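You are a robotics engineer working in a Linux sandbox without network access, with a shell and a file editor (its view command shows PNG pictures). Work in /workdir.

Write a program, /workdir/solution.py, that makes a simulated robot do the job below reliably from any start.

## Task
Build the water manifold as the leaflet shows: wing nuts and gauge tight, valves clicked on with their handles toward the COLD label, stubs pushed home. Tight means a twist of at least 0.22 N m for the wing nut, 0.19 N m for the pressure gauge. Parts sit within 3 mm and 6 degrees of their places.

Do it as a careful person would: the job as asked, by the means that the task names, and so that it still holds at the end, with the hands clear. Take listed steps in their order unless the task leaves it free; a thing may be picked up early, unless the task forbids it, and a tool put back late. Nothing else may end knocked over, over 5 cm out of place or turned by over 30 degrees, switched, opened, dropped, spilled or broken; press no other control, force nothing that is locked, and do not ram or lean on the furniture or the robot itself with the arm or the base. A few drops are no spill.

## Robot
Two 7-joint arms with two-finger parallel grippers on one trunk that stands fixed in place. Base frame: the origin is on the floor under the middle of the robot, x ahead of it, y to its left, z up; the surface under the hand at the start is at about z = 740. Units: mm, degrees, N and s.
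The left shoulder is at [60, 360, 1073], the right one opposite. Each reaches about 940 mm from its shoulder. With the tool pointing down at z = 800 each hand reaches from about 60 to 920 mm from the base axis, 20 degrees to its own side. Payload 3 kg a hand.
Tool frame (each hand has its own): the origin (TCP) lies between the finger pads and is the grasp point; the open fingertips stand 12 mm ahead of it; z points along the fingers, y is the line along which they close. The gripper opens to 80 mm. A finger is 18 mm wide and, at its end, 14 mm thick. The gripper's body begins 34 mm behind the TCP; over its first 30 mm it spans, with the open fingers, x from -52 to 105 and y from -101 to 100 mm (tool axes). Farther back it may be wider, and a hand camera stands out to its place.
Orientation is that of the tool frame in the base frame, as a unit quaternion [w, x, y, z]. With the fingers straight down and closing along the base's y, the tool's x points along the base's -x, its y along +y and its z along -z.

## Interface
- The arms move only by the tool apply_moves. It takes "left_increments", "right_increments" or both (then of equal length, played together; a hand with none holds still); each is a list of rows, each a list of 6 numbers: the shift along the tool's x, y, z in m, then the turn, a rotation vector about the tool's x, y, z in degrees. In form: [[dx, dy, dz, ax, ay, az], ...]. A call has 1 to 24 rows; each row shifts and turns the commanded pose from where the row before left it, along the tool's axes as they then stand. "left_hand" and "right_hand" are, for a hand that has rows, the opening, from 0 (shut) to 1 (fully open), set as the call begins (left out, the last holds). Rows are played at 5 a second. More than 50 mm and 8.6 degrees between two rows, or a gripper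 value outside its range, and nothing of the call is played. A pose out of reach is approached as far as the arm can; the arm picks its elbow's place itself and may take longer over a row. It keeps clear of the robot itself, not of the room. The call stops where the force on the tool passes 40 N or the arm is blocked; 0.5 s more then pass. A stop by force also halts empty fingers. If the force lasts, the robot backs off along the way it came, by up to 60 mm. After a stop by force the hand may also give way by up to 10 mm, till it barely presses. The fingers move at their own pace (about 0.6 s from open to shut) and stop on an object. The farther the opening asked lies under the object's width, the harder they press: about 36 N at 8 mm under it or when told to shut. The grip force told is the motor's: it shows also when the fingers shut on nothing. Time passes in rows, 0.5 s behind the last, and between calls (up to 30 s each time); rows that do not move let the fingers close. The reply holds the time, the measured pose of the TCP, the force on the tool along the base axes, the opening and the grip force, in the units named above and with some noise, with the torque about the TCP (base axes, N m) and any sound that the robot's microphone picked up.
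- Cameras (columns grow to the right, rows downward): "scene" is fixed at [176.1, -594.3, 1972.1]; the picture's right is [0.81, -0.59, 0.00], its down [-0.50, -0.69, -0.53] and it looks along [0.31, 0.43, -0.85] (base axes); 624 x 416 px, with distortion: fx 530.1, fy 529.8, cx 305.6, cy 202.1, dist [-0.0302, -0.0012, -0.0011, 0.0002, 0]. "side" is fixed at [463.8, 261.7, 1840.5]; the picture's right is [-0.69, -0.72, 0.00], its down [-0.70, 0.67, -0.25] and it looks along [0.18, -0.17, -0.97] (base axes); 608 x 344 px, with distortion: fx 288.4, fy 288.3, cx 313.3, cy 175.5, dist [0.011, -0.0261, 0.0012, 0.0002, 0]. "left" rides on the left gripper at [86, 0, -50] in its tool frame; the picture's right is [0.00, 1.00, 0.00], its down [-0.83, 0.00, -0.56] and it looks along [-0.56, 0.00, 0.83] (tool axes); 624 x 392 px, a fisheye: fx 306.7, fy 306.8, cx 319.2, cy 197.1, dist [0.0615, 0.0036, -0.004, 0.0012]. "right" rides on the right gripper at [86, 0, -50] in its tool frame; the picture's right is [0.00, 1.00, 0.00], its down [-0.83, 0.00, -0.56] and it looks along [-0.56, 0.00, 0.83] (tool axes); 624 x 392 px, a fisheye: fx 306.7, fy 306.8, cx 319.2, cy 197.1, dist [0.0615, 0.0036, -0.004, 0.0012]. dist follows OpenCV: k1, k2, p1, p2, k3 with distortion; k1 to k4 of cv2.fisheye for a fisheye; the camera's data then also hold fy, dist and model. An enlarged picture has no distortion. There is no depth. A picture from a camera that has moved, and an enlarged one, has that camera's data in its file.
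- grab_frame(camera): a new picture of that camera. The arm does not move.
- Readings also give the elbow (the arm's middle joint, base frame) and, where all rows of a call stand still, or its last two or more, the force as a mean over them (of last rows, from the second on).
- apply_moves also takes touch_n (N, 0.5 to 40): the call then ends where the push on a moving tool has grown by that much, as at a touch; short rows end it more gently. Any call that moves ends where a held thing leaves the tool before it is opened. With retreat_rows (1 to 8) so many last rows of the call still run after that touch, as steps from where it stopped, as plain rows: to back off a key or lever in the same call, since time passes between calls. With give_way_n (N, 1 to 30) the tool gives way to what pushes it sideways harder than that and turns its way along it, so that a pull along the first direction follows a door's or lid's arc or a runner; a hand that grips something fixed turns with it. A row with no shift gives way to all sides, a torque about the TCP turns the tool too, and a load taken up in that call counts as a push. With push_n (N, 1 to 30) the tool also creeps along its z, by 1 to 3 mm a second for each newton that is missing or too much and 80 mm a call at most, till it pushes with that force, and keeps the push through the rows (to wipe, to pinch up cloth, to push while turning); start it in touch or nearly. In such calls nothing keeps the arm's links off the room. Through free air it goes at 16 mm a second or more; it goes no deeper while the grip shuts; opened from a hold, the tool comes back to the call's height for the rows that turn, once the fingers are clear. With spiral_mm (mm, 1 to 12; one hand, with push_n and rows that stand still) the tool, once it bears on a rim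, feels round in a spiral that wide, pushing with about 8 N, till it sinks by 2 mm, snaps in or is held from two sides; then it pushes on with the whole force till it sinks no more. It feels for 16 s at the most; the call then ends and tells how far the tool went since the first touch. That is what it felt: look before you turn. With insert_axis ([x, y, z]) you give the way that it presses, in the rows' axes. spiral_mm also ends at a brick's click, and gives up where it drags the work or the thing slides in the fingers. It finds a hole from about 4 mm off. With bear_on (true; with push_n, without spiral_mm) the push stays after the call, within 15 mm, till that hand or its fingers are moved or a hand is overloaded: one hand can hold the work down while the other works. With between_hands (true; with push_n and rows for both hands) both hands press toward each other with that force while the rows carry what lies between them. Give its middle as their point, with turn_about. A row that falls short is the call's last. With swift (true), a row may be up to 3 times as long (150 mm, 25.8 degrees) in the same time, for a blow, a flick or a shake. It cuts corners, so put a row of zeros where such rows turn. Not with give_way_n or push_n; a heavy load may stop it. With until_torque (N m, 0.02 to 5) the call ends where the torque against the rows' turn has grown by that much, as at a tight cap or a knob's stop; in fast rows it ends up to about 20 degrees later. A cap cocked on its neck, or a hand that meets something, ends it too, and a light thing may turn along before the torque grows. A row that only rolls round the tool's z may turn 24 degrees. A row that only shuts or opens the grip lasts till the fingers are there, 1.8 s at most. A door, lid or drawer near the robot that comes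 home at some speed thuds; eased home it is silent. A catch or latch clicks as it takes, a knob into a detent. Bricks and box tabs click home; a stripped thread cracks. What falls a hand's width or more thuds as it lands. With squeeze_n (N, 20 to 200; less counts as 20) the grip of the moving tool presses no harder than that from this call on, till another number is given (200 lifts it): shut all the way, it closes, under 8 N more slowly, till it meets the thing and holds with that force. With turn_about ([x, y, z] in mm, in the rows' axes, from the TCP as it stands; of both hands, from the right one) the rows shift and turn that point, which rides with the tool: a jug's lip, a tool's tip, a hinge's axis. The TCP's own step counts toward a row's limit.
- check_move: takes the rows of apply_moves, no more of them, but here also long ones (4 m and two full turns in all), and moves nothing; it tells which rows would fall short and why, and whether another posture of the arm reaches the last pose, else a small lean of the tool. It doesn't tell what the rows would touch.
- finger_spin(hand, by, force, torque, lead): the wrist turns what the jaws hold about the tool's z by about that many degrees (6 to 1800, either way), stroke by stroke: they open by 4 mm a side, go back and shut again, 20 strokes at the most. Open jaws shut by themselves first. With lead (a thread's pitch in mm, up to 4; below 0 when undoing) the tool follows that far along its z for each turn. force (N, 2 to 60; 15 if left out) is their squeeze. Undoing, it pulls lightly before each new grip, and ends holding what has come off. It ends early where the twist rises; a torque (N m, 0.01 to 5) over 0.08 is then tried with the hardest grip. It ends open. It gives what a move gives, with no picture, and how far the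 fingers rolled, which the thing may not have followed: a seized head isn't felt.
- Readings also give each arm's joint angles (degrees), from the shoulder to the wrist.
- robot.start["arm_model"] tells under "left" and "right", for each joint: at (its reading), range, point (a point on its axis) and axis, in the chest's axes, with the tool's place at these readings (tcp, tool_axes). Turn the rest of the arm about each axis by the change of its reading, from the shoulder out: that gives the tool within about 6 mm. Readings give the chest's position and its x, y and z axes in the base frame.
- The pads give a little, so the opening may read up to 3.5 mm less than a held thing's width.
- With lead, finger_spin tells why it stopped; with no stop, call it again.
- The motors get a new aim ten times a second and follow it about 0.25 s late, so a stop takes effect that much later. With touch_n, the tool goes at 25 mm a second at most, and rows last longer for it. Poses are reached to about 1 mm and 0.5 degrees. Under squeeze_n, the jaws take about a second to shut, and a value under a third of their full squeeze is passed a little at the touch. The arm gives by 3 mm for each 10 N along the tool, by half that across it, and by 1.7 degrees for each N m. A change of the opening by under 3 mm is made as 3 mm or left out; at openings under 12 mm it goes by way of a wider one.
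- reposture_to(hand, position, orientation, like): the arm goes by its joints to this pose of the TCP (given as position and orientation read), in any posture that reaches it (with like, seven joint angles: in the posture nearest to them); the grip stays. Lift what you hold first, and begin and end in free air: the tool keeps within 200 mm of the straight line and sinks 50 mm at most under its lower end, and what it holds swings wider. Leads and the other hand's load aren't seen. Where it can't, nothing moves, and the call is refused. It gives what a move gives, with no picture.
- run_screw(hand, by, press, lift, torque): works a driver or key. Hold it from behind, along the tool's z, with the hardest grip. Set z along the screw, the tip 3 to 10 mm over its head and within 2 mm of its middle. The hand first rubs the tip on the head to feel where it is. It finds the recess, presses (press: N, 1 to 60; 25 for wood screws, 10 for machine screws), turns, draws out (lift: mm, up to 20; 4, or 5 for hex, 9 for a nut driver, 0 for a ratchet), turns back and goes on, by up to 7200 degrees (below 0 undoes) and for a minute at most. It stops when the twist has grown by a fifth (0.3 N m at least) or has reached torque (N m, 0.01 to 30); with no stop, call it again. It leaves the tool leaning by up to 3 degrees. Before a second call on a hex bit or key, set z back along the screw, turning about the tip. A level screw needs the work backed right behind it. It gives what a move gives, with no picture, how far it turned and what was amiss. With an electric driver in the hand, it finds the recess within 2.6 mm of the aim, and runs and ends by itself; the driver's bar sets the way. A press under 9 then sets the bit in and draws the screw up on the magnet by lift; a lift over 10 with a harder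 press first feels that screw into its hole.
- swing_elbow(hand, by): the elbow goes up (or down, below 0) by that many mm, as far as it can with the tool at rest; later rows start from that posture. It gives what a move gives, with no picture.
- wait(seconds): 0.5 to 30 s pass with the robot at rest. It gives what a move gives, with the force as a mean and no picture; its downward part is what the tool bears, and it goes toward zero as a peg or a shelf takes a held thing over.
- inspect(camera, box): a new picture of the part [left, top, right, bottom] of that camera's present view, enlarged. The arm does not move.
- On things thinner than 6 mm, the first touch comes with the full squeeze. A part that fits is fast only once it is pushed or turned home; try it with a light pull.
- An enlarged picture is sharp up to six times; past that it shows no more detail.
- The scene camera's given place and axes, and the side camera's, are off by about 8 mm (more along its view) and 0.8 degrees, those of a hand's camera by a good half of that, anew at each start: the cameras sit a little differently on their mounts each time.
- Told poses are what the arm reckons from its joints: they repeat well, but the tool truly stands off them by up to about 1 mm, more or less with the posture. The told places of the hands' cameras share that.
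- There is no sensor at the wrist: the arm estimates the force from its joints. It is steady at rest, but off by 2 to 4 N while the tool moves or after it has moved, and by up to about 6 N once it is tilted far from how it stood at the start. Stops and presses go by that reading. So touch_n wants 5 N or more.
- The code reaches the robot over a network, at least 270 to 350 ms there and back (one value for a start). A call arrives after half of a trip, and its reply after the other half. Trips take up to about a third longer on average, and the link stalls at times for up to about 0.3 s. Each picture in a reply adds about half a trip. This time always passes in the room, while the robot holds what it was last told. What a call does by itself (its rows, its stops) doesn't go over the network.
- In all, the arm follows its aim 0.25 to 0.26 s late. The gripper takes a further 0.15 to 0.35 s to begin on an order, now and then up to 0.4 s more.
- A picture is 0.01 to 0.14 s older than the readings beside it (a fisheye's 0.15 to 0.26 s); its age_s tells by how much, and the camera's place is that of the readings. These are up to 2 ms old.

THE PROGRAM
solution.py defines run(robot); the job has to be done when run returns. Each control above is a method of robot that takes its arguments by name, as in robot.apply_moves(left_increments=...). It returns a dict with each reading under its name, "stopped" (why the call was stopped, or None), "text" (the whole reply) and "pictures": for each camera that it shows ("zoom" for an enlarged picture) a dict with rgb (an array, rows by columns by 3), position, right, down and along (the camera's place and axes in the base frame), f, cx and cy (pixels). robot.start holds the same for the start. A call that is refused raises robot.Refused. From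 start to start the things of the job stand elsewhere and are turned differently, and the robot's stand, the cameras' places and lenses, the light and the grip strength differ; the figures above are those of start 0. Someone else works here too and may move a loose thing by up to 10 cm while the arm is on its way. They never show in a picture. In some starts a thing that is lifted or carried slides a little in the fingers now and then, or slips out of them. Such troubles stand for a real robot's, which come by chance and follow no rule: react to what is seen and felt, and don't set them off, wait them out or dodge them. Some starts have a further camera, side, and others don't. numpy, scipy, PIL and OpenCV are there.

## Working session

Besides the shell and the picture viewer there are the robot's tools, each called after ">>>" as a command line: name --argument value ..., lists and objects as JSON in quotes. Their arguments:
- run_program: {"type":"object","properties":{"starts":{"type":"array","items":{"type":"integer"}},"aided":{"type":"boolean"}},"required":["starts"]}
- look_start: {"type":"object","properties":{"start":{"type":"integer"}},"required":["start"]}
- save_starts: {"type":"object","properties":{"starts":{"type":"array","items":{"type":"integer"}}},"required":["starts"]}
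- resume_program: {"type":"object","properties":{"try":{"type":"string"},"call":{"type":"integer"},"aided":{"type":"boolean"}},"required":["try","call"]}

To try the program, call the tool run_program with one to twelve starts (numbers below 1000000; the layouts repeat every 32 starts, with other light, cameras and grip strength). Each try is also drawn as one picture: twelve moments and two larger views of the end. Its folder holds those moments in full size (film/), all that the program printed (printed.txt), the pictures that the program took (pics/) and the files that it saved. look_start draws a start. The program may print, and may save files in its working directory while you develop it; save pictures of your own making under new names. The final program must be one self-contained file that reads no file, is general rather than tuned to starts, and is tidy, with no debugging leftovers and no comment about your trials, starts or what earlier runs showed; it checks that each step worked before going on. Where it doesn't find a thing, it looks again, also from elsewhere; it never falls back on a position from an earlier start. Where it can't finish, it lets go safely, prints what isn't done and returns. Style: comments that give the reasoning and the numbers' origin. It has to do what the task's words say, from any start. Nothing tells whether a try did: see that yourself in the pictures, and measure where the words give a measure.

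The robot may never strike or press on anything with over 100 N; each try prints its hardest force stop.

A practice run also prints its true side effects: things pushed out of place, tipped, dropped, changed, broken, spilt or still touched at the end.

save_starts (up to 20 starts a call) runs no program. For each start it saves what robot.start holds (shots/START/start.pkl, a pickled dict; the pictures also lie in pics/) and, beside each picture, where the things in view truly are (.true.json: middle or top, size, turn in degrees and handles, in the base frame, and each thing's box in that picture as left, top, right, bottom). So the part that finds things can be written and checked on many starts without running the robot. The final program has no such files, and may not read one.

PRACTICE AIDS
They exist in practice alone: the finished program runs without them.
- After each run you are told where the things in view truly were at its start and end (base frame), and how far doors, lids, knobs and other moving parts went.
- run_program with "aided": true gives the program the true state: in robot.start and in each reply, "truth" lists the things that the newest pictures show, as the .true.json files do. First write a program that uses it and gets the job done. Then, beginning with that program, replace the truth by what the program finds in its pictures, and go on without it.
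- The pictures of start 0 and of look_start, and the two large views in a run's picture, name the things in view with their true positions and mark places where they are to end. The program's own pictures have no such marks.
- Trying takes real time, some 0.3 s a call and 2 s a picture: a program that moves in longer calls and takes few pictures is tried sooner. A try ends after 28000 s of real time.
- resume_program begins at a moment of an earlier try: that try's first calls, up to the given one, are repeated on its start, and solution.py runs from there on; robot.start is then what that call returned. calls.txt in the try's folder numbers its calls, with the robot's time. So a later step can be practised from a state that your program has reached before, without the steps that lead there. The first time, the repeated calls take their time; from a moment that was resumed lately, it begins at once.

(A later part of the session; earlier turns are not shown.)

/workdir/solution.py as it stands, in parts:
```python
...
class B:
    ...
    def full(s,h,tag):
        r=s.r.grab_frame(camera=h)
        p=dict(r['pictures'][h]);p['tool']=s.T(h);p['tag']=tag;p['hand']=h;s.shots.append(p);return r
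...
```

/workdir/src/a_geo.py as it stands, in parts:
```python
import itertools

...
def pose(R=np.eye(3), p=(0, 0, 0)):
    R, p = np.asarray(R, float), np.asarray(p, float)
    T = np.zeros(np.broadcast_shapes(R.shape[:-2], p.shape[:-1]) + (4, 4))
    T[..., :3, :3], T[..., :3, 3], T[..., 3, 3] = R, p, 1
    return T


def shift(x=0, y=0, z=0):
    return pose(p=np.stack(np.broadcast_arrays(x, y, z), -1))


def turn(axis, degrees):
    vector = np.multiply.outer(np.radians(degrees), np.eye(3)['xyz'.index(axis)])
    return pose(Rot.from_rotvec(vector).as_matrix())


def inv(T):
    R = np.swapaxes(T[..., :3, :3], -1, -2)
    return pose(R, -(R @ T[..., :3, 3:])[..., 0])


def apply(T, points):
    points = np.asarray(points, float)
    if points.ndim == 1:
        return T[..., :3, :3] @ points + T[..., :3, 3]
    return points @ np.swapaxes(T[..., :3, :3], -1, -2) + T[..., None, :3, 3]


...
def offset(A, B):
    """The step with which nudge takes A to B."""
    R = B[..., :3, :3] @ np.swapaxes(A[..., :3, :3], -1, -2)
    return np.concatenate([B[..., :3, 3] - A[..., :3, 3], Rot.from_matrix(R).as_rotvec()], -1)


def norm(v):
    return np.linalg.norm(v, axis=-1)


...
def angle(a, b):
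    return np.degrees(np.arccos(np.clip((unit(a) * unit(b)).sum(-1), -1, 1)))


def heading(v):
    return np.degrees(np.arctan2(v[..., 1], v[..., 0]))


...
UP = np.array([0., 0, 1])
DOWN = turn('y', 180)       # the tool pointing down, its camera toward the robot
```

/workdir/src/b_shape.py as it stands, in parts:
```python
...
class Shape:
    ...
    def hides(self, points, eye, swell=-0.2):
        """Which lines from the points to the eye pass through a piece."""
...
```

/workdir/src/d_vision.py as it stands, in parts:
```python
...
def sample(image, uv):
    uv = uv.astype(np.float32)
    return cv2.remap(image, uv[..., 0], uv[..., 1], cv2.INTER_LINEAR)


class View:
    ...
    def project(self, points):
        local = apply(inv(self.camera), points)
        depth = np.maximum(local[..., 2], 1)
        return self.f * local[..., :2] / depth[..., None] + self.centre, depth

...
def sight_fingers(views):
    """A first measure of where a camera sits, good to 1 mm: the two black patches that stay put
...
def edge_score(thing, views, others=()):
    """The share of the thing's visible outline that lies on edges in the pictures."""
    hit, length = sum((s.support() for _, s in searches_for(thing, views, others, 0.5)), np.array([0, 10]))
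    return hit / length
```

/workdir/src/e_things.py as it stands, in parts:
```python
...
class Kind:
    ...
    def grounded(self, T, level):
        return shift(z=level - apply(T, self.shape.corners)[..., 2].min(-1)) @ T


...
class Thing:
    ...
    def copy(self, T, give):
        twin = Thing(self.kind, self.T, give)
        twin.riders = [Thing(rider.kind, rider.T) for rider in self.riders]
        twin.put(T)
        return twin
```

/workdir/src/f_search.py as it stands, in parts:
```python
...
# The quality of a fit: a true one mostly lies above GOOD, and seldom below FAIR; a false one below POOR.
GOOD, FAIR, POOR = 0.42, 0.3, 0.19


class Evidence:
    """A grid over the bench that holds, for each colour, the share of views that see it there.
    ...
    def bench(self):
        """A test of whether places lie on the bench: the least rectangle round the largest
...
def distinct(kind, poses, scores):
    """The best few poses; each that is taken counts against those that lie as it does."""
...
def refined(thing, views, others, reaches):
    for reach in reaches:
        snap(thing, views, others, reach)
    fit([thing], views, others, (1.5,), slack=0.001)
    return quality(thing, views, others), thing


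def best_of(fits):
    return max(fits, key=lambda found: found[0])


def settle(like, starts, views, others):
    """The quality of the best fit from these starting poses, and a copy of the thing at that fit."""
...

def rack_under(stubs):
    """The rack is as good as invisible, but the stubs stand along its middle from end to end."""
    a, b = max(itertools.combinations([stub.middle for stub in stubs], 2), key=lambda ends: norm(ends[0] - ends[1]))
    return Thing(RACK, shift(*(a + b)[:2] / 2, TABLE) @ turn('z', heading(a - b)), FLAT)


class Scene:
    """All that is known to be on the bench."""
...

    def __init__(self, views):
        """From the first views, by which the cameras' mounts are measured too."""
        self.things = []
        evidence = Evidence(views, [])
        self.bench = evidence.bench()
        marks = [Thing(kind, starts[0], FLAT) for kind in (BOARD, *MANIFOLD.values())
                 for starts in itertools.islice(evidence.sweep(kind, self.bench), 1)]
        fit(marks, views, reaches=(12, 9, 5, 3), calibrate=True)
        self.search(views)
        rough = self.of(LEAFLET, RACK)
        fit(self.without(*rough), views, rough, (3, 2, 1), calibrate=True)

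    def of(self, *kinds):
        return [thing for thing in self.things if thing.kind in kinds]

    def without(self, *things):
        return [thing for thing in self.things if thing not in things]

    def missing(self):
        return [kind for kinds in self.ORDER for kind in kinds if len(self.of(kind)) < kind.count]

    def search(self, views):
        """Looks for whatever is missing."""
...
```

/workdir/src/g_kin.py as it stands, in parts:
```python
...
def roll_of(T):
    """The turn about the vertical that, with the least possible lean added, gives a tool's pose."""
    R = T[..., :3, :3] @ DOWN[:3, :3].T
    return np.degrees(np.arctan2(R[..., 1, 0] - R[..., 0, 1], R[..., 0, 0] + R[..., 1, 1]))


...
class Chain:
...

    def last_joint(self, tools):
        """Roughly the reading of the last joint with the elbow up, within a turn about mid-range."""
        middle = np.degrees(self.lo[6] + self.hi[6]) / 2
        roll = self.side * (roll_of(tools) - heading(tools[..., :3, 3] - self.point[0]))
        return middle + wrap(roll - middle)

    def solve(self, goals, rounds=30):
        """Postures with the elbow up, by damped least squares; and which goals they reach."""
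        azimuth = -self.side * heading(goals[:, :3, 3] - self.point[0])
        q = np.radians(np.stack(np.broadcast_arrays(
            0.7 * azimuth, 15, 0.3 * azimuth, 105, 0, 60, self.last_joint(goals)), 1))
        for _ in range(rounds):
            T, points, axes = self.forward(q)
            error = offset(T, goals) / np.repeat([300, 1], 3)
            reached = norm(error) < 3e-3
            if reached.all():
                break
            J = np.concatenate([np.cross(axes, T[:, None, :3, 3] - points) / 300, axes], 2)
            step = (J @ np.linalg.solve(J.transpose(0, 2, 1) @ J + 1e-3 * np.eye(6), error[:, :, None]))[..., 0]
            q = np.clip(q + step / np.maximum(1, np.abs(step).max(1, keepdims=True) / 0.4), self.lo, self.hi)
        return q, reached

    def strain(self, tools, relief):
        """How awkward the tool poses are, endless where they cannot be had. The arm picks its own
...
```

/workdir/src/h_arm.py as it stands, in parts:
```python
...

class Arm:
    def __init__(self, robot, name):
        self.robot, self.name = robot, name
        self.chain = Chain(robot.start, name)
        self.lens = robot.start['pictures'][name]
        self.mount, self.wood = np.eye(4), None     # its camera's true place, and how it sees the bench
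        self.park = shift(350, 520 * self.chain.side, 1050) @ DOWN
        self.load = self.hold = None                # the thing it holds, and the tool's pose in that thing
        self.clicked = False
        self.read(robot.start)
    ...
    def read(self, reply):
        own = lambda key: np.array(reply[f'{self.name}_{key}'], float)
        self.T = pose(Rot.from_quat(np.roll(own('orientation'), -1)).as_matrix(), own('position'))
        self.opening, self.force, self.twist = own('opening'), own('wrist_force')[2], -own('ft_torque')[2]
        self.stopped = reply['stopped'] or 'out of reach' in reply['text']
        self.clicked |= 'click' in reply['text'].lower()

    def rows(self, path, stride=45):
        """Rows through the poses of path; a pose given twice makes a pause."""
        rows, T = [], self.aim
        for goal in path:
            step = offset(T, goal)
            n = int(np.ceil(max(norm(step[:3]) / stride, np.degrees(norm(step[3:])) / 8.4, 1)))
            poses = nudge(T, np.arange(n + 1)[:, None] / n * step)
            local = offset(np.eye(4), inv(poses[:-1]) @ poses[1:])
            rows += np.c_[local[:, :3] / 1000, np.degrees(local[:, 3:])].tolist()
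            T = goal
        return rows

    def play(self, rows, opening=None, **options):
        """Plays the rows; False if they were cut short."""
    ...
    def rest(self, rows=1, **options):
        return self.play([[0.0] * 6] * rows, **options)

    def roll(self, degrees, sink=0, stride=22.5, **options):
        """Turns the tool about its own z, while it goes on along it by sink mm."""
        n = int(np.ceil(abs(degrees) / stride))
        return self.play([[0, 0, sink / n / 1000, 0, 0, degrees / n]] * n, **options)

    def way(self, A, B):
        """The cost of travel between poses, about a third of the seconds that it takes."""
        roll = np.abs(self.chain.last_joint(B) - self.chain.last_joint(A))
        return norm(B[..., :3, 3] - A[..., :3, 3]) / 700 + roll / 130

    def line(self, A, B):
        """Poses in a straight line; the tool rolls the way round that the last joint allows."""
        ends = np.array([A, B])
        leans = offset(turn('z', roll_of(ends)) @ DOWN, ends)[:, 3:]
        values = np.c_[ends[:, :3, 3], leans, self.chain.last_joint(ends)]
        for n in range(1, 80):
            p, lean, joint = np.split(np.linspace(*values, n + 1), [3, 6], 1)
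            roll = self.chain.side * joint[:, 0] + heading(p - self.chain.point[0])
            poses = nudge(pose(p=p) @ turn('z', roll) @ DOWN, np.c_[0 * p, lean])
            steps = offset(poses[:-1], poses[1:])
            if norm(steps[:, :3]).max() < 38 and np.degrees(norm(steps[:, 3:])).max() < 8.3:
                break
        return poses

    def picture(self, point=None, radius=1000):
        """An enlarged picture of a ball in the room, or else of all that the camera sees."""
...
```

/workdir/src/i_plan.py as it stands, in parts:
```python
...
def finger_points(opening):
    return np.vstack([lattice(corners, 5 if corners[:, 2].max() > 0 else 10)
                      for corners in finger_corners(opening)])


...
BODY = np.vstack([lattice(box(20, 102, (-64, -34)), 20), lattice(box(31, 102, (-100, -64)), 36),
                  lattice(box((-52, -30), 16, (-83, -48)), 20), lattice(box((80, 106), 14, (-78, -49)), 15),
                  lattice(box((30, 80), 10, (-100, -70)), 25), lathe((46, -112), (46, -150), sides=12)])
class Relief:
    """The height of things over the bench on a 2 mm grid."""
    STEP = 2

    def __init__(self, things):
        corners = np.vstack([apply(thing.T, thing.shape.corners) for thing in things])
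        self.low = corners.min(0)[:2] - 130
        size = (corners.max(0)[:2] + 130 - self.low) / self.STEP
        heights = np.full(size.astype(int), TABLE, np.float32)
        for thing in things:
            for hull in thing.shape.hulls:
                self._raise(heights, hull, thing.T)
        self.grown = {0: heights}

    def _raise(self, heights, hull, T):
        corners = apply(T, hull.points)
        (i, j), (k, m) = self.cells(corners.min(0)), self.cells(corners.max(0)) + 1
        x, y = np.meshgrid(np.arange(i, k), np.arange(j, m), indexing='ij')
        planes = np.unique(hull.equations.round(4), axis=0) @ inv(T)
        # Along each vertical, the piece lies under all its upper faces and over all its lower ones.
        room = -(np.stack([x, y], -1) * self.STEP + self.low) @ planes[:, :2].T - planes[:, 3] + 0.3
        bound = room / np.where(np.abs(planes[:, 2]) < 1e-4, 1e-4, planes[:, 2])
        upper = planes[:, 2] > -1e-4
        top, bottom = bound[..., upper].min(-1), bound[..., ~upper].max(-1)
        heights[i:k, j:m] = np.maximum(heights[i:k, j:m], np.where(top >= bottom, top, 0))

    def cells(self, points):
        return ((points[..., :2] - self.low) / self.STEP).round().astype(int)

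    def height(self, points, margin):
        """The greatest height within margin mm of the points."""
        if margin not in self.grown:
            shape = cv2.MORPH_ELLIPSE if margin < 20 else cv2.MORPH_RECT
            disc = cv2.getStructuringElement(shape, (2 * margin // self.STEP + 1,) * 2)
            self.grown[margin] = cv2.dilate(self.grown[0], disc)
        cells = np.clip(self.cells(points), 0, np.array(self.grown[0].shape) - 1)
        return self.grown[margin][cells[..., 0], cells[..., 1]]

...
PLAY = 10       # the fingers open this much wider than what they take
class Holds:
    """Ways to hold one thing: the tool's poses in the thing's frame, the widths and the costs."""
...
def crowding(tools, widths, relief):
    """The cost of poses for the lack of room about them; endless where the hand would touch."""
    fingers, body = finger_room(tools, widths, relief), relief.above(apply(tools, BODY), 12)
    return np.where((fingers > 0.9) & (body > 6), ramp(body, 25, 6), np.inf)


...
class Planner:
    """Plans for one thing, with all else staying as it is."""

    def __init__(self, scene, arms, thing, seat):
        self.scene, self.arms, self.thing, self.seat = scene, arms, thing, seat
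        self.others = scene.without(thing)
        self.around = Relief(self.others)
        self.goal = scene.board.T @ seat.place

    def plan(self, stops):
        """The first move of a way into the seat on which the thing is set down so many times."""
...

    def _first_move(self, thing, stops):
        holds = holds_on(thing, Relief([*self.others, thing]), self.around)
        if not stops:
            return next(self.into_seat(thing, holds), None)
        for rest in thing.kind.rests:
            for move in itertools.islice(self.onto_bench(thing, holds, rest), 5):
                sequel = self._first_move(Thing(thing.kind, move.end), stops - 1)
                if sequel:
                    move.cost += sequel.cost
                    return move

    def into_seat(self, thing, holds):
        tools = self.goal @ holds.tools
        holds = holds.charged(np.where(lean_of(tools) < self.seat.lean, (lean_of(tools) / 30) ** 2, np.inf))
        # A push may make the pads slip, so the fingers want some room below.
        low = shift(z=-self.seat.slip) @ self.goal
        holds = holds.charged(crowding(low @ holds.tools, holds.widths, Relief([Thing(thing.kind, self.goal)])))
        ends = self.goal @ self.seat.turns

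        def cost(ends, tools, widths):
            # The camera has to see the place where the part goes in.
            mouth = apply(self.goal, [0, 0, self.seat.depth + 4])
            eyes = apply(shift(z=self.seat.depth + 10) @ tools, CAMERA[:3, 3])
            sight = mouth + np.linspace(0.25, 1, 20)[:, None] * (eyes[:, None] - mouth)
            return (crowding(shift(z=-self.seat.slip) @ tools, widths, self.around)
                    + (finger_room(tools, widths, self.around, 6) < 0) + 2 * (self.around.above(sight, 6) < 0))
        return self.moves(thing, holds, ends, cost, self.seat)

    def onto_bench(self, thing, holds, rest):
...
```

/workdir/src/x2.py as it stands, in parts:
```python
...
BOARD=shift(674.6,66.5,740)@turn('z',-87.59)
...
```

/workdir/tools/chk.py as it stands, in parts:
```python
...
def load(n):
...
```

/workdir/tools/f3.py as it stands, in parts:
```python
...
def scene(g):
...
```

```bash
cd /workdir; sed -i "s/own('wrist_force')\[2\], -own('ft_torque')\[2\]/own('wrist_force')[2], own('ft_torque')[2]/" src/h_arm.py
python3 - <<'E'
p='/workdir/src/h_arm.py';s=open(p).read()
s=s.replace('''    def roll(self, degrees, sink=0, stride=22.5, **options):
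        """Turns the tool about its own z, while it goes on along it by sink mm."""
        n = int(np.ceil(abs(degrees) / stride))
        return self.play([[0, 0, sink / n / 1000, 0, 0, degrees / n]] * n, **options)

''','')
s=s.replace('''class Arm:
''','''def rolls(degrees, stride=22.5, sink=0):
    """Rows that turn the tool about its own z, while it goes on along it by sink mm."""
    n = int(np.ceil(abs(degrees) / stride))
    return [[0, 0, sink / n / 1000, 0, 0, degrees / n] for _ in range(n)]


class Arm:
''')
s=s.replace('''    def rows(self, path, stride=45):
        """Rows through the poses of path; a pose given twice makes a pause."""
        rows, T = [], self.aim
''','''    def rows(self, path, stride=45, start=None):
        """Rows through the poses of path; a pose given twice makes a pause."""
        rows, T = [], self.aim if start is None else start
''')
s=s.replace('''    def way(self''','''    def descend(self, goal, gentle, touch=8, **options):
        """Lines up over goal and comes straight down to it, unless it touches something. The last
        gentle mm go at 10 mm/s, so that the late stop adds only a few newtons."""
        height = self.aim[2, 3] - goal[2, 3]
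        over, near = shift(z=height) @ goal, shift(z=min(height, gentle)) @ goal
        rows = self.rows([self.aim] * ('opening' in options) + [over, near]) + self.rows([goal], 2, near)
        return self.play(rows, touch_n=touch, **options)

    def way(self''')
open(p,'w').write(s)

p='/workdir/src/i_plan.py';s=open(p).read()
s=s.replace('''    STEP = 2

    def __init__(self, things):
        corners = np.vstack([apply(thing.T, thing.shape.corners) for thing in things])
        self.low = corners.min(0)[:2] - 130
        size = (corners.max(0)[:2] + 130 - self.low) / self.STEP
        heights = np.full(size.astype(int), TABLE, np.float32)
''','''    STEP, LOW, SIZE = 2, np.array([150, -850]), np.array([600, 850])

    def __init__(self, things, under=None):
        heights = np.full(self.SIZE, TABLE, np.float32) if under is None else under.grown[0].copy()
''')
s=s.replace("* self.STEP + self.low)","* self.STEP + self.LOW)")
s=s.replace('''        return ((points[..., :2] - self.low) / self.STEP).round().astype(int)
''','''        return np.clip((points[..., :2] - self.LOW) / self.STEP, 0, self.SIZE - 1).round().astype(int)
''')
s=s.replace('''        cells = np.clip(self.cells(points), 0, np.array(self.grown[0].shape) - 1)
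''','''        cells = self.cells(points)
''')
s=s.replace("Relief([*self.others, thing])","Relief([thing], self.around)")
s=s.replace('''        self.others = scene.without(thing)
        self.around = Relief(self.others)
''','''        self.around = Relief(scene.without(thing))
''')
s=s.replace("ends = self.goal @ self.seat.turns","ends = self.goal @ turn('z', self.seat.turns)")
open(p,'w').write(s)

p='/workdir/src/f_search.py';s=open(p).read()
s=s.replace('''    def __init__(self, views):
        """From the first views, by which the cameras' mounts are measured too."""
        self.things = []
        evidence = Evidence(views, [])
''','''    def __init__(self):
        self.things, self.bench = [], None

    def begin(self, views):
        """From the first views, by which the cameras' mounts are measured too."""
        evidence = Evidence(views, [])
''')
s=s.replace('''    def of(self, *kinds):''','''    def update(self, views):
        """Forgets what is no longer where it was, and looks for it anew."""
        if self.of(BOARD):
            self.follow_board(views)
        for thing in self.loose() + self.of(PEG_BOARD, STAND):
            score, found = settle(thing, [thing.T], views, self.without(thing))
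            thing.put(found.T)
            if score < GOOD:
                self.things.remove(thing)
        self.search(views)

    def follow_board(self, views, give=FLAT):
        """Fits the board and all that is on it to the views; False if it is not seen."""
        board = self.board
        others = self.without(board, *board.riders)
        level = shift(*board.T[:2, 3], TABLE) @ turn('z', heading(board.T[:3, 0]))
        found = refined(board.copy(level, give), views, others, (6, 3) if give is FLAT else (3,))[1]
        if edge_score(found, views, others) < SHARP and give is FLAT:
            found = best_of([refined(board.copy(T, FLAT), views, others, (10, 5))
                             for T in [found.T, *shifted(board, views)]])[1]
        if edge_score(found, views, others) < BLUNT:
            return False
        board.put(found.T)
        return True

    @property
    def board(self):
        return self.of(BOARD)[0]

    def loose(self):
        fitted = [rider for thing in self.things for rider in thing.riders]
        return [thing for thing in self.without(*fitted) if thing.kind.pinches]

    def of(self, *kinds):''')
s=s.replace('''def rack_under(''','''def shifted(thing, views):
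    """Poses within 110 mm at which the colours best bear out a thing and its riders."""
    parts, marks = [thing, *thing.riders], []
    for part in parts:
        points = apply(part.T, part.shape.skin + part.shape.normal)
        bare = (part.shape.normal @ part.T[2, :3] > 0.5) & np.isin(part.shape.colour, [RED, BLUE, BLACK, GREY])
        for other in parts:
            bare[bare] = ~other.shape.hides(apply(inv(other.T), points[bare]), other.T[2, :3] * 1e4)
        marks.append(np.c_[points, part.shape.colour][bare][:40])
    marks = np.vstack(marks)
    x, y, yaw = np.reshape(np.meshgrid(range(-110, 111, 7), range(-110, 111, 7), range(-40, 41, 4)), (3, -1))
    moves = shift(x, y) @ shift(*thing.middle) @ turn('z', yaw) @ shift(*-thing.middle)
    scores = np.zeros(len(moves))
    for colour in set(marks[:, 3]):
        points = apply(moves, marks[marks[:, 3] == colour, :3][::3])
        scores += sum(sample(view.maps[int(colour)], view.project(points)[0]).mean(1) for view in views) ** 0.5
    return distinct(thing.kind, moves @ thing.T, scores)


def rack_under(''')
s=s.replace('''GOOD, FAIR, POOR = 0.42, 0.3, 0.19
''','''GOOD, FAIR, POOR = 0.42, 0.3, 0.19
# The same for the edges alone, where a picture shows too little of a thing to judge its colours.
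SHARP, BLUNT = 0.5, 0.35
''')
open(p,'w').write(s)
E
cat > src/j_job.py <<'E'


# ---------------------------------------------------------------------------------------------
# The leaflet
# ---------------------------------------------------------------------------------------------

class Thread:
    """pitch, and travel from the first turn to the seat, in mm; torque: what counts as tight.
    The fingers hold width mm at a height, asking for the opening grip, and go back at clear."""

    def __init__(self, pitch, travel, torque, height, width, grip, clear):
        self.pitch, self.travel, self.torque = pitch, travel, torque
        self.height, self.width, self.grip, self.clear = height, width, grip, clear


# The nut is held by its hub, with the wings between the pads, so that it cannot slip far. The gauge
# seats hard, so it is held lightly: the pads slip before its thread can suffer.
NUT_THREAD = Thread(pitch=1.25, travel=8.5, torque=0.22, height=16.5, width=17.8, grip=0, clear=56)
GAUGE_THREAD = Thread(pitch=1.4, travel=5.8, torque=0.19, height=43, width=50, grip=46.5, clear=60)


class Seat:
    """The place on the board for one thing, which sinks in by depth mm after it meets the rim.
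    lean: how far the hand may lean there; turns: how the thing may be turned in it;
    on: the seat of the part that it sits on; push: whether it has to be pushed home."""

    def __init__(self, name, kind, at, depth, lean, turns=(0,), on=None, thread=None, push=False):
        self.name, self.kind, self.place, self.depth, self.lean = name, kind, shift(*at), depth, lean
        self.turns, self.on, self.thread, self.push = turns, on, thread, push
        self.slip = 4 if push else 0
        self.thing, self.fast = None, not (thread or push)

    @property
    def done(self):
        return bool(self.thing and self.fast)

    def nearest(self, board, T):
        """The pose in this seat that is most like T."""
        spin = heading((inv(board.T @ self.place) @ T)[:3, 0])
        if self.turns is not ROUND:
            spin = min(self.turns, key=lambda allowed: abs(wrap(allowed - spin)))
        return board.T @ self.place @ turn('z', spin)

    def admits(self, board, T):
        """Whether a thing at T sits here, by the task's 3 mm and 6 degrees."""
        miss = offset(self.nearest(board, T), T)
        if self.thread:
            miss[2] -= np.clip(miss[2], -self.thread.travel, 0)
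        return norm(miss[:3]) < 3 and np.degrees(norm(miss[3:])) < 6


def leaflet():
    """The steps in their order, each a list of seats."""
    lanes, names = {BLUE: -LANE, RED: LANE}, {BLUE: 'cold', RED: 'hot'}
    ends = {-STUD: 'closed', STUD: 'inlet'}
    port_top = CRADLE_FLOOR + PORT_TOP
    manifolds = {colour: Seat(f'{names[colour]} manifold', MANIFOLD[colour], (0, y, CRADLE_FLOOR), 12, 35)
                 for colour, y in lanes.items()}
    straps = [Seat(f'strap at the {end} end', STRAP, (x, 0, STUD_TOP - 30), 19, 35, (0, 180))
              for x, end in ends.items()]
    nuts = [Seat(f'wing nut at the {end} end', NUT, (x, 0, STUD_TOP - 5.5), 5.5, 46, ROUND, thread=NUT_THREAD)
            for x, end in ends.items()]
    gauge = Seat('gauge', GAUGE, (GAUGE_PORT, -LANE, port_top - 7.7), 7.7, 46, ROUND, manifolds[BLUE], GAUGE_THREAD)
    valves, stubs = [], []
    for colour, y in lanes.items():
        for number, x in enumerate(PORTS[colour], 1):
            valves.append(Seat(f'{names[colour]} valve {number}', VALVE[colour], (x, y, port_top - 14), 14, 20,
                               on=manifolds[colour], push=True))
            stubs.append(Seat(f'{names[colour]} stub {number}', STUB[colour], (x, y, port_top + 22), 20, 50,
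                              ROUND, on=valves[-1], push=True))
    return [list(manifolds.values()), straps, nuts, [gauge], valves, stubs]


# ---------------------------------------------------------------------------------------------
# The work
# ---------------------------------------------------------------------------------------------

# Places on its own half of the bench that a hand's camera looks at, and the hand's yaw and tilt.
SURVEY = [(500, 480, 0, 30), (640, 330, 70, 8), (780, 170, 0, 14), (520, 130, -80, 14), (740, 450, -170, 16)]

# Like LOOSE and FLAT: for a thing in the fingers, in its seat, and just seen.
HELD = np.array([3, 3, 3, 0.1, 0.1, 0.1])
SEATED = np.array([0.7, 0.7, 3, 0.03, 0.03, 0.15])
STILL = np.array([1, 1, 0.4, 0.004, 0.004, 0.01])


class Setback(Exception):
    """Something went otherwise than planned."""


class Job:
    SETBACKS = 6        # in one step, before it is given up

    def __init__(self, robot):
        self.arms = [Arm(robot, 'left'), Arm(robot, 'right')]
        self.scene, self.steps, self.surveys = Scene(), leaflet(), 0

    def run(self):
        try:
            for seats in self.steps:
                self.do(seats)
        except Setback:
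            print('Not done:', ', '.join(seat.name for seats in self.steps for seat in seats if not seat.done))
        for arm in self.arms:
            with contextlib.suppress(Setback):
                self.free_hand(arm)
                self.travel(arm, arm.park)

    def do(self, seats):
        """One step of the leaflet. After a setback the hands are freed and all is looked at again."""
        for setbacks in range(self.SETBACKS + 1):
            try:
                if setbacks or not self.surveys:
                    for arm in self.arms:
                        self.free_hand(arm)
                    self.survey()
                # A part may be set down twice on its way, and then has to be made fast.
                for _ in range(4 * len(seats) + 1):
                    if not self.advance(seats):
                        return
                raise Setback('the step does not come to an end')
            except Setback as setback:
                print('Setback:', setback)
        raise Setback('too many setbacks')

    def advance(self, seats):
        """Does the next thing that the seats need; False if they need nothing more."""
        if not self.scene.of(BOARD):
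            raise Setback('the board is not found')
        for seat, thing in itertools.product(seats, self.scene.loose()):
            if not seat.thing and thing.kind is seat.kind and seat.admits(self.scene.board, thing.T):
                self.note_seated(seat, thing)
        for seat in seats:
            if seat.thing and not seat.fast:
                self.tighten(seat) if seat.thread else self.press(seat)
                return True
        empty = [seat for seat in seats if not seat.thing]
        if empty:
            move = self.pick(*self.choose(empty))
            self.insert(move) if move.seat else self.set_down(move)
        return bool(empty)

    def choose(self, seats):
        """A planner and its move for one of the seats, setting the part down as seldom as can be."""
        planners = [Planner(self.scene, self.arms, thing, seat)
                    for seat in seats for thing in self.scene.loose() if thing.kind is seat.kind]
        for stops, planner in itertools.product(range(3), planners):
            move = planner.plan(stops)
            if move:
                return planner, move
        raise Setback(f'{"no way to bring" if planners else "no part found for"} the {seats[0].name}')

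    # Looking

    def survey(self):
        """Looks the bench over with both hands, each time from other places, and once more if a
        part is missing."""
        for _ in range(2):
            dx, dy, dyaw = [(0, 0, 0), (-40, -50, 25), (-20, 40, -25)][self.surveys % 3]
            views = []
            for arm in self.arms:
                own = []
                for x, y, yaw, tilt in SURVEY:
                    side = arm.chain.side
                    camera = (shift(x + dx, (y + dy) * side, TABLE) @ turn('z', (yaw + dyaw) * side)
                              @ turn('y', tilt) @ DOWN @ pose(CAMERA[:3, :3]) @ shift(z=-435))
                    self.travel(arm, camera @ inv(CAMERA), opening=80)
                    own.append(arm.picture())
                if not self.surveys:
                    sight_fingers(own)
                views += own
            self.scene.update(views) if self.surveys else self.scene.begin(views)
            self.surveys += 1
            if not any(kind.pinches or kind is BOARD for kind in self.scene.missing()):
                return

    def see_board(self, view, give):
        if not self.scene.follow_board([view], give):
            raise Setback('the board is not where it was')

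    def see_load(self, arm, view):
        """Measures how the thing sits in the fingers. It can slide there, and turn about the line
        along which they close."""
        thing, others = arm.load, self.scene.without(arm.load)
        score, found = refined(thing.copy(view.tool @ inv(arm.hold), HELD), [view], others, (6, 3))
        if score < GOOD:
            starts = [view.tool @ turn('y', swing) @ inv(arm.hold) for swing in (0, 20, -20)]
            score, found = best_of([(score + 0.05, found)] + [
                refined(thing.copy(T, LOOSE), [view], others, (10, 5)) for T in starts])
        if score < POOR:
            raise Setback(f'the {thing.kind.name} is not seen in the fingers')
        thing.put(found.T)
        arm.hold = inv(thing.T) @ view.tool

    def see_seated(self, arm, seat, thing):
        """Checks that the thing sits in its seat; if not, it counts as loose."""
        board = self.scene.board
        if seat.thing:
            board.riders.remove(thing)
            seat.thing = None
        within = inv(board.T) @ thing.T
        view = arm.picture(thing.middle, thing.shape.radius + 45)
        self.see_board(view, FLAT)
        score, found = refined(thing.copy(board.T @ within, SEATED), [view], self.scene.without(thing), (5, 2))
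        thing.put(found.T)
        if score < POOR or not seat.admits(board, thing.T):
            raise Setback(f'the {seat.name} does not sit right')
        self.note_seated(seat, thing)

    def note_seated(self, seat, thing):
        T = seat.nearest(self.scene.board, thing.T)
        if seat.thread:
            T = shift(z=np.clip(thing.T[2, 3] - T[2, 3], -seat.thread.travel, 0)) @ T
        seat.thing, thing.T = thing, T
        self.scene.board.riders.append(thing)

    # Moving

    def travel(self, arm, goal, **options):
        """Takes the tool straight up, and across to a safe height above goal. The other arm makes way."""
        for other in self.arms:
            if other is not arm and goal is not arm.park and norm((other.aim - other.park)[:2, 3]) > 20:
                self.travel(other, other.park)
        outline = np.vstack([BODY, finger_points(40)]
                            + ([apply(inv(arm.hold), arm.load.shape.skin[:200])] if arm.load else []))
        poses = arm.line(arm.aim, goal)
        points = apply(poses, outline)
        # The hand also stays over any small part that someone may have put in its way.
        floor = np.maximum(Relief(self.scene.without(arm.load)).height(points, 30) + 25, TABLE + 75)
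        heights = poses[:, 2, 3] + np.maximum((floor - points[..., 2]).max(1), 0)
        poses[:, 2, 3] = np.minimum(np.maximum.accumulate(heights), np.maximum.accumulate(heights[::-1])[::-1])
        rise = [poses[0]] * 2 if poses[0, 2, 3] > arm.aim[2, 3] + 3 else []
        if not arm.move(*rise, *poses[1:], poses[-1], **options):
            raise Setback(f'the {arm.name} hand was stopped on its way')

    def pick(self, planner, move):
        """Takes hold of the thing. The plan is made anew from a close picture."""
        thing = move.thing
        for _ in range(3):
            arm, planned = move.arm, thing.T @ move.hold
            self.travel(arm, planned, opening=80)
            view = arm.picture(thing.middle, thing.shape.radius + 30)
            score, found = settle(thing, [thing.T], [view], self.scene.without(thing))
            if score < FAIR:
                raise Setback(f'the {thing.kind.name} is not where it was')
            thing.put(found.T)
            move = next(filter(None, map(planner.plan, range(3))), None)
            if not move:
                raise Setback(f'no way to take the {thing.kind.name}')
            change = offset(planned, thing.T @ move.hold)
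            if move.arm is arm and norm(change[:2]) < 15 and np.degrees(norm(change[3:])) < 25:
                break
        else:
            self.travel(move.arm, thing.T @ move.hold, opening=80)
        arm, goal = move.arm, thing.T @ move.hold
        arm.descend(goal, 5, opening=move.width + PLAY)
        if norm((arm.T - goal)[:3, 3]) > 3.5:
            raise Setback(f'the fingers met something at the {thing.kind.name}')
        self.grip(arm, move.width, thing)
        arm.load, arm.hold = thing, inv(thing.T) @ arm.aim
        return move

    def grip(self, arm, width, thing, opening=0):
        arm.rest(opening=opening)
        if arm.opening > width + 2:
            arm.rest(2)
        # The pads give, so the opening reads up to 3.5 mm under the width.
        if not width - 4.5 < arm.opening < width + 2:
            raise Setback(f'the fingers did not get the {thing.kind.name}')

    def let_go(self, arm, opening=None):
        """Opens the fingers, and tracks the commanded pose anew now that nothing holds the hand."""
        opening = min(opening or arm.opening + PLAY, 80)
        arm.rest(opening=opening)
        if arm.opening < opening - 3:
            arm.rest(3)
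        arm.load, arm.aim = None, arm.T

    def set_down(self, move):
        arm, thing = move.arm, move.thing
        self.travel(arm, move.end @ arm.hold)
        self.see_load(arm, arm.picture(apply(arm.T @ inv(arm.hold), thing.shape.middle), thing.shape.radius + 25))
        arm.descend(shift(z=-2) @ move.end @ arm.hold, 8)
        thing.put(arm.T @ inv(arm.hold))
        if thing.T[2, 3] > move.end[2, 3] + 6:
            raise Setback(f'the {thing.kind.name} met something on its way down')
        self.let_go(arm)
        thing.put(shift(z=move.end[2, 3] - thing.T[2, 3]) @ thing.T)
        self.travel(arm, arm.aim)

    def free_hand(self, arm):
        """Leaves the hand empty and clear; what it still holds is set down on the bench."""
        thing = arm.load
        if thing:
            arm.rest(3)
        if thing and arm.opening > 3:
            self.travel(arm, arm.aim)
            thing.put(arm.aim @ inv(arm.hold))
            end = Planner(self.scene, [arm], thing).aside(arm.hold, arm.opening)
            if end is not None:
                self.travel(arm, end @ arm.hold)
            # It is not known how the thing hangs, so the hand feels for the bench.
            low = thing.kind.grounded(arm.aim @ inv(arm.hold), TABLE - 15)
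            arm.descend(low @ arm.hold, 45)
            thing.put(arm.T @ inv(arm.hold))
        if arm.opening < 75:
            self.let_go(arm)
        self.travel(arm, arm.aim)

    # Fitting

    def line_up(self, arm, seat, wide):
        """The tool's pose that seats its load, from one picture of both, so that the errors of
        the camera and of the arm cancel."""
        thing, board = arm.load, self.scene.board
        thing.put(arm.T @ inv(arm.hold))
        mouth = apply(board.T @ seat.place, [0, 0, seat.depth])
        view = arm.picture() if wide else arm.picture((mouth + thing.middle) / 2, thing.shape.radius + 30)
        self.see_load(arm, view)
        self.see_board(view, FLAT if wide else STILL)
        goal = seat.nearest(board, thing.T)
        if seat.on and not wide:
            # The part below has some play of its own.
            base, mouth = seat.on.thing, apply(goal, [0, 0, seat.depth])
            found = refined(base.copy(base.T, STILL), [view], self.scene.without(base), (2,))[1]
            goal = shift(*(apply(found.T @ inv(base.T), mouth) - mouth)[:2]) @ goal
        return goal @ arm.hold

    def insert(self, move):
        arm, seat, thing = move.arm, move.seat, move.thing
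        self.travel(arm, shift(z=seat.depth) @ move.end @ arm.hold)
        for _ in range(3):
            goal = self.line_up(arm, seat, wide=True)
            if norm((goal - arm.aim)[:2, 3]) < 12 and angle(goal[:3, 2], arm.aim[:3, 2]) < 10:
                break
            self.travel(arm, shift(z=seat.depth) @ goal)
        # A push fit may hold the part up soon after it has entered; all others go right down.
        entered = seat.depth - 4 if seat.push else 2.8
        arm.clicked = False
        for attempt in range(3):
            if not arm.descend(shift(z=seat.depth + 7) @ goal, 0):
                raise Setback(f'the {thing.kind.name} met something over its seat')
            goal = self.line_up(arm, seat, wide=False)
            arm.descend(shift(z=-3) @ goal, seat.depth + 7)
            if attempt and arm.T[2, 3] - goal[2, 3] > entered:
                arm.rest(push_n=12, spiral_mm=4, insert_axis=(-arm.aim[2, :3]).tolist())
            if arm.opening < 3:
                raise Setback(f'the {thing.kind.name} slipped out of the fingers')
            if arm.T[2, 3] - goal[2, 3] < entered:
                break
            arm.move(shift(z=seat.depth + 7 + goal[2, 3] - arm.aim[2, 3]) @ arm.aim, stride=10)
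        else:
            raise Setback(f'the {seat.name} does not go in')
        if seat.push:
            self.push(arm, seat, 24)
        self.let_go(arm)
        thing.put(goal @ inv(arm.hold))
        self.travel(arm, arm.aim)
        self.see_seated(arm, seat, thing)

    def push(self, arm, seat, most):
        """Pushes down in two stages, till the part clicks. Arm and pads give about 0.7 mm a newton."""
        for force in (most / 2, most):
            if not arm.clicked:
                arm.move(shift(z=-0.8 * force) @ arm.aim, stride=2, touch_n=force)
        seat.fast = arm.clicked

    def over_seat(self, seat, height, sweep, opening):
        """The arm, and the roll, with which an upright hand best sweeps these angles over a seat."""
        relief, options = Relief(self.scene.without(seat.thing)), []
        point = seat.thing.T[:3, 3] + height * UP
        for arm, joint in itertools.product(self.arms, (0, 15, -15, 30, -30)):
            roll = arm.chain.middle_roll(point) + joint
            tools = shift(*point) @ turn('z', roll + np.array(sweep)) @ DOWN
            costs = arm.chain.strain(tools, relief) + crowding(tools, np.full(len(tools), opening - PLAY), relief)
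            options.append((costs.max() + arm.way(arm.aim, tools[0]) + abs(joint) / 30, arm, roll))
        cost, arm, roll = min(options, key=lambda option: option[0])
        if np.isinf(cost):
            raise Setback(f'no room for a hand over the {seat.name}')
        return arm, roll

    def press(self, seat):
        """Presses a part home from above with the shut fingertips, which cannot slip as a grip does."""
        thing = seat.thing
        height = thing.shape.corners[:, 2].max() + 12
        arm, roll = self.over_seat(seat, height, [0], PLAY)
        above = lambda: shift(*thing.T[:3, 3] + height * UP) @ turn('z', roll) @ DOWN
        self.travel(arm, above(), opening=0)
        self.see_seated(arm, seat, thing)
        arm.clicked = False
        arm.descend(shift(z=-3) @ above(), 10)
        self.push(arm, seat, 30)
        self.travel(arm, arm.aim)
        self.see_seated(arm, seat, thing)
        # It has now had the hardest push that such a fit needs, and it is seen to be down.
        seat.fast = True

    def tighten(self, seat):
        """Screws the part down by half turns, clockwise from above."""
        thing, thread = seat.thing, seat.thread
        arm, middle = self.over_seat(seat, thread.height, range(-105, 106, 15), thread.clear)
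        tool = lambda roll: shift(*thing.T[:3, 3] + thread.height * UP) @ turn('z', roll) @ DOWN
        # The farthest back that the hand can begin, in line with the wings.
        first = lambda: middle + 115 - (middle + 115 - heading(thing.T[:3, 0])) % (360 / len(thing.kind.twins))
        self.travel(arm, tool(first()), opening=thread.clear)
        self.see_seated(arm, seat, thing)
        roll, floor = first(), (self.scene.board.T @ seat.place)[2, 3] - thread.travel
        self.travel(arm, tool(roll))
        if not arm.descend(tool(roll), 5):
            raise Setback(f'the fingers met something at the {seat.name}')
        for stroke in range(int(2 * thread.travel / thread.pitch) + 8):
            self.grip(arm, thread.width, thing, thread.grip)
            unloaded, held = arm.twist, None
            # The first strokes bear down a little so that the thread takes; the last ones go slowly.
            degrees = roll - (middle - 90)
            sink = thread.pitch * degrees / 360 + (stroke < 2)
            stride = 22.5 if thing.T[2, 3] - floor > 2 else 12
            if not arm.play(rolls(degrees, stride, sink), until_torque=0.37):
                # The stop lets the twist go again, and may be a false one. So it is built up anew.
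                for _ in range(12):
                    if arm.twist - unloaded < 0.5:
                        arm.play(rolls(3))
                held = arm.twist
            self.let_go(arm, thread.clear)
            turned = 180 - wrap(180 + 40 - (roll - roll_of(arm.T))) + 40
            roll -= turned
            thing.put(shift(z=max(-thread.pitch * turned / 360, floor - thing.T[2, 3])) @ thing.T @ turn('z', -turned))
            # The torque reading wanders as the arm moves, but its fall at letting go is good to 0.03 N m.
            if held is not None and held - arm.twist > thread.torque + 0.1:
                seat.fast = True
                break
            back = 180 * (roll < middle - 70)
            if not arm.play(arm.rows([tool(roll)]) + rolls(-back)):
                raise Setback(f'the fingers met something at the {seat.name}')
            roll += back
        self.travel(arm, arm.aim)
        self.see_seated(arm, seat, thing)
        if not seat.fast or thing.T[2, 3] - floor > 3:
            seat.fast = False
            raise Setback(f'the {seat.name} does not draw tight')


def run(robot):
    Job(robot).run()
E
python3 - <<'E'
p='/workdir/src/a_geo.py';s=open(p).read()
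s=s.replace("import itertools","import contextlib\nimport itertools");open(p,'w').write(s)
p='/workdir/src/g_kin.py';s=open(p).read()
s=s.replace('''    def last_joint(self, tools):
        """Roughly the reading of the last joint with the elbow up, within a turn about mid-range."""
        middle = np.degrees(self.lo[6] + self.hi[6]) / 2
        roll = self.side * (roll_of(tools) - heading(tools[..., :3, 3] - self.point[0]))
        return middle + wrap(roll - middle)
''','''    def middle_roll(self, points):
        """The tool's roll at which, with the elbow up, the last joint is about in mid-range."""
        return heading(points - self.point[0]) + self.side * np.degrees(self.lo[6] + self.hi[6]) / 2

    def winding(self, tools):
        """How far the tool is rolled from there."""
        return wrap(roll_of(tools) - self.middle_roll(tools[..., :3, 3]))
''')
s=s.replace('''        q = np.radians(np.stack(np.broadcast_arrays(
            0.7 * azimuth, 15, 0.3 * azimuth, 105, 0, 60, self.last_joint(goals)), 1))
''','''        last = np.degrees(self.lo[6] + self.hi[6]) / 2 + self.side * self.winding(goals)
        q = np.radians(np.stack(np.broadcast_arrays(0.7 * azimuth, 15, 0.3 * azimuth, 105, 0, 60, last), 1))
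''')
open(p,'w').write(s)
p='/workdir/src/h_arm.py';s=open(p).read()
s=s.replace("self.chain.last_joint(B) - self.chain.last_joint(A)","self.chain.winding(B) - self.chain.winding(A)")
s=s.replace("self.chain.last_joint(ends)]","self.chain.winding(ends)]")
s=s.replace('''            p, lean, joint = np.split(np.linspace(*values, n + 1), [3, 6], 1)
            roll = self.chain.side * joint[:, 0] + heading(p - self.chain.point[0])
''','''            p, lean, winding = np.split(np.linspace(*values, n + 1), [3, 6], 1)
            roll = self.chain.middle_roll(p) + winding[:, 0]
''')
open(p,'w').write(s)
p='/workdir/src/i_plan.py';s=open(p).read()
s=s.replace('''    def __init__(self, scene, arms, thing, seat):''','''    def __init__(self, scene, arms, thing, seat=None):''')
s=s.replace('''        self.goal = scene.board.T @ seat.place
''','''        self.goal = scene.board.T @ seat.place if seat else thing.T
''')
s=s.replace('''    def _first_move(self''','''    def aside(self, hold, width):
        """A pose on the bench for the thing as it is held."""
        holds = Holds(hold[None], np.array([width]), np.zeros(1))
        moves = (move for rest in self.thing.kind.rests for move in self.onto_bench(self.thing, holds, rest))
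        return next((move.end for move in moves), None)

    def _first_move(self''')
open(p,'w').write(s)
E
python3 - <<'E'
import numpy as np
wrap=lambda d:(d+180)%360-180
for t in (-5,0,20,180,205,241): print(t, 180 - wrap(180 + 40 - t) + 40, 120+wrap(t-120))
E
```

```text
-5 355 -5
0 360 0
20 380 20
180 180 180
205 205 205
241 241 241
```

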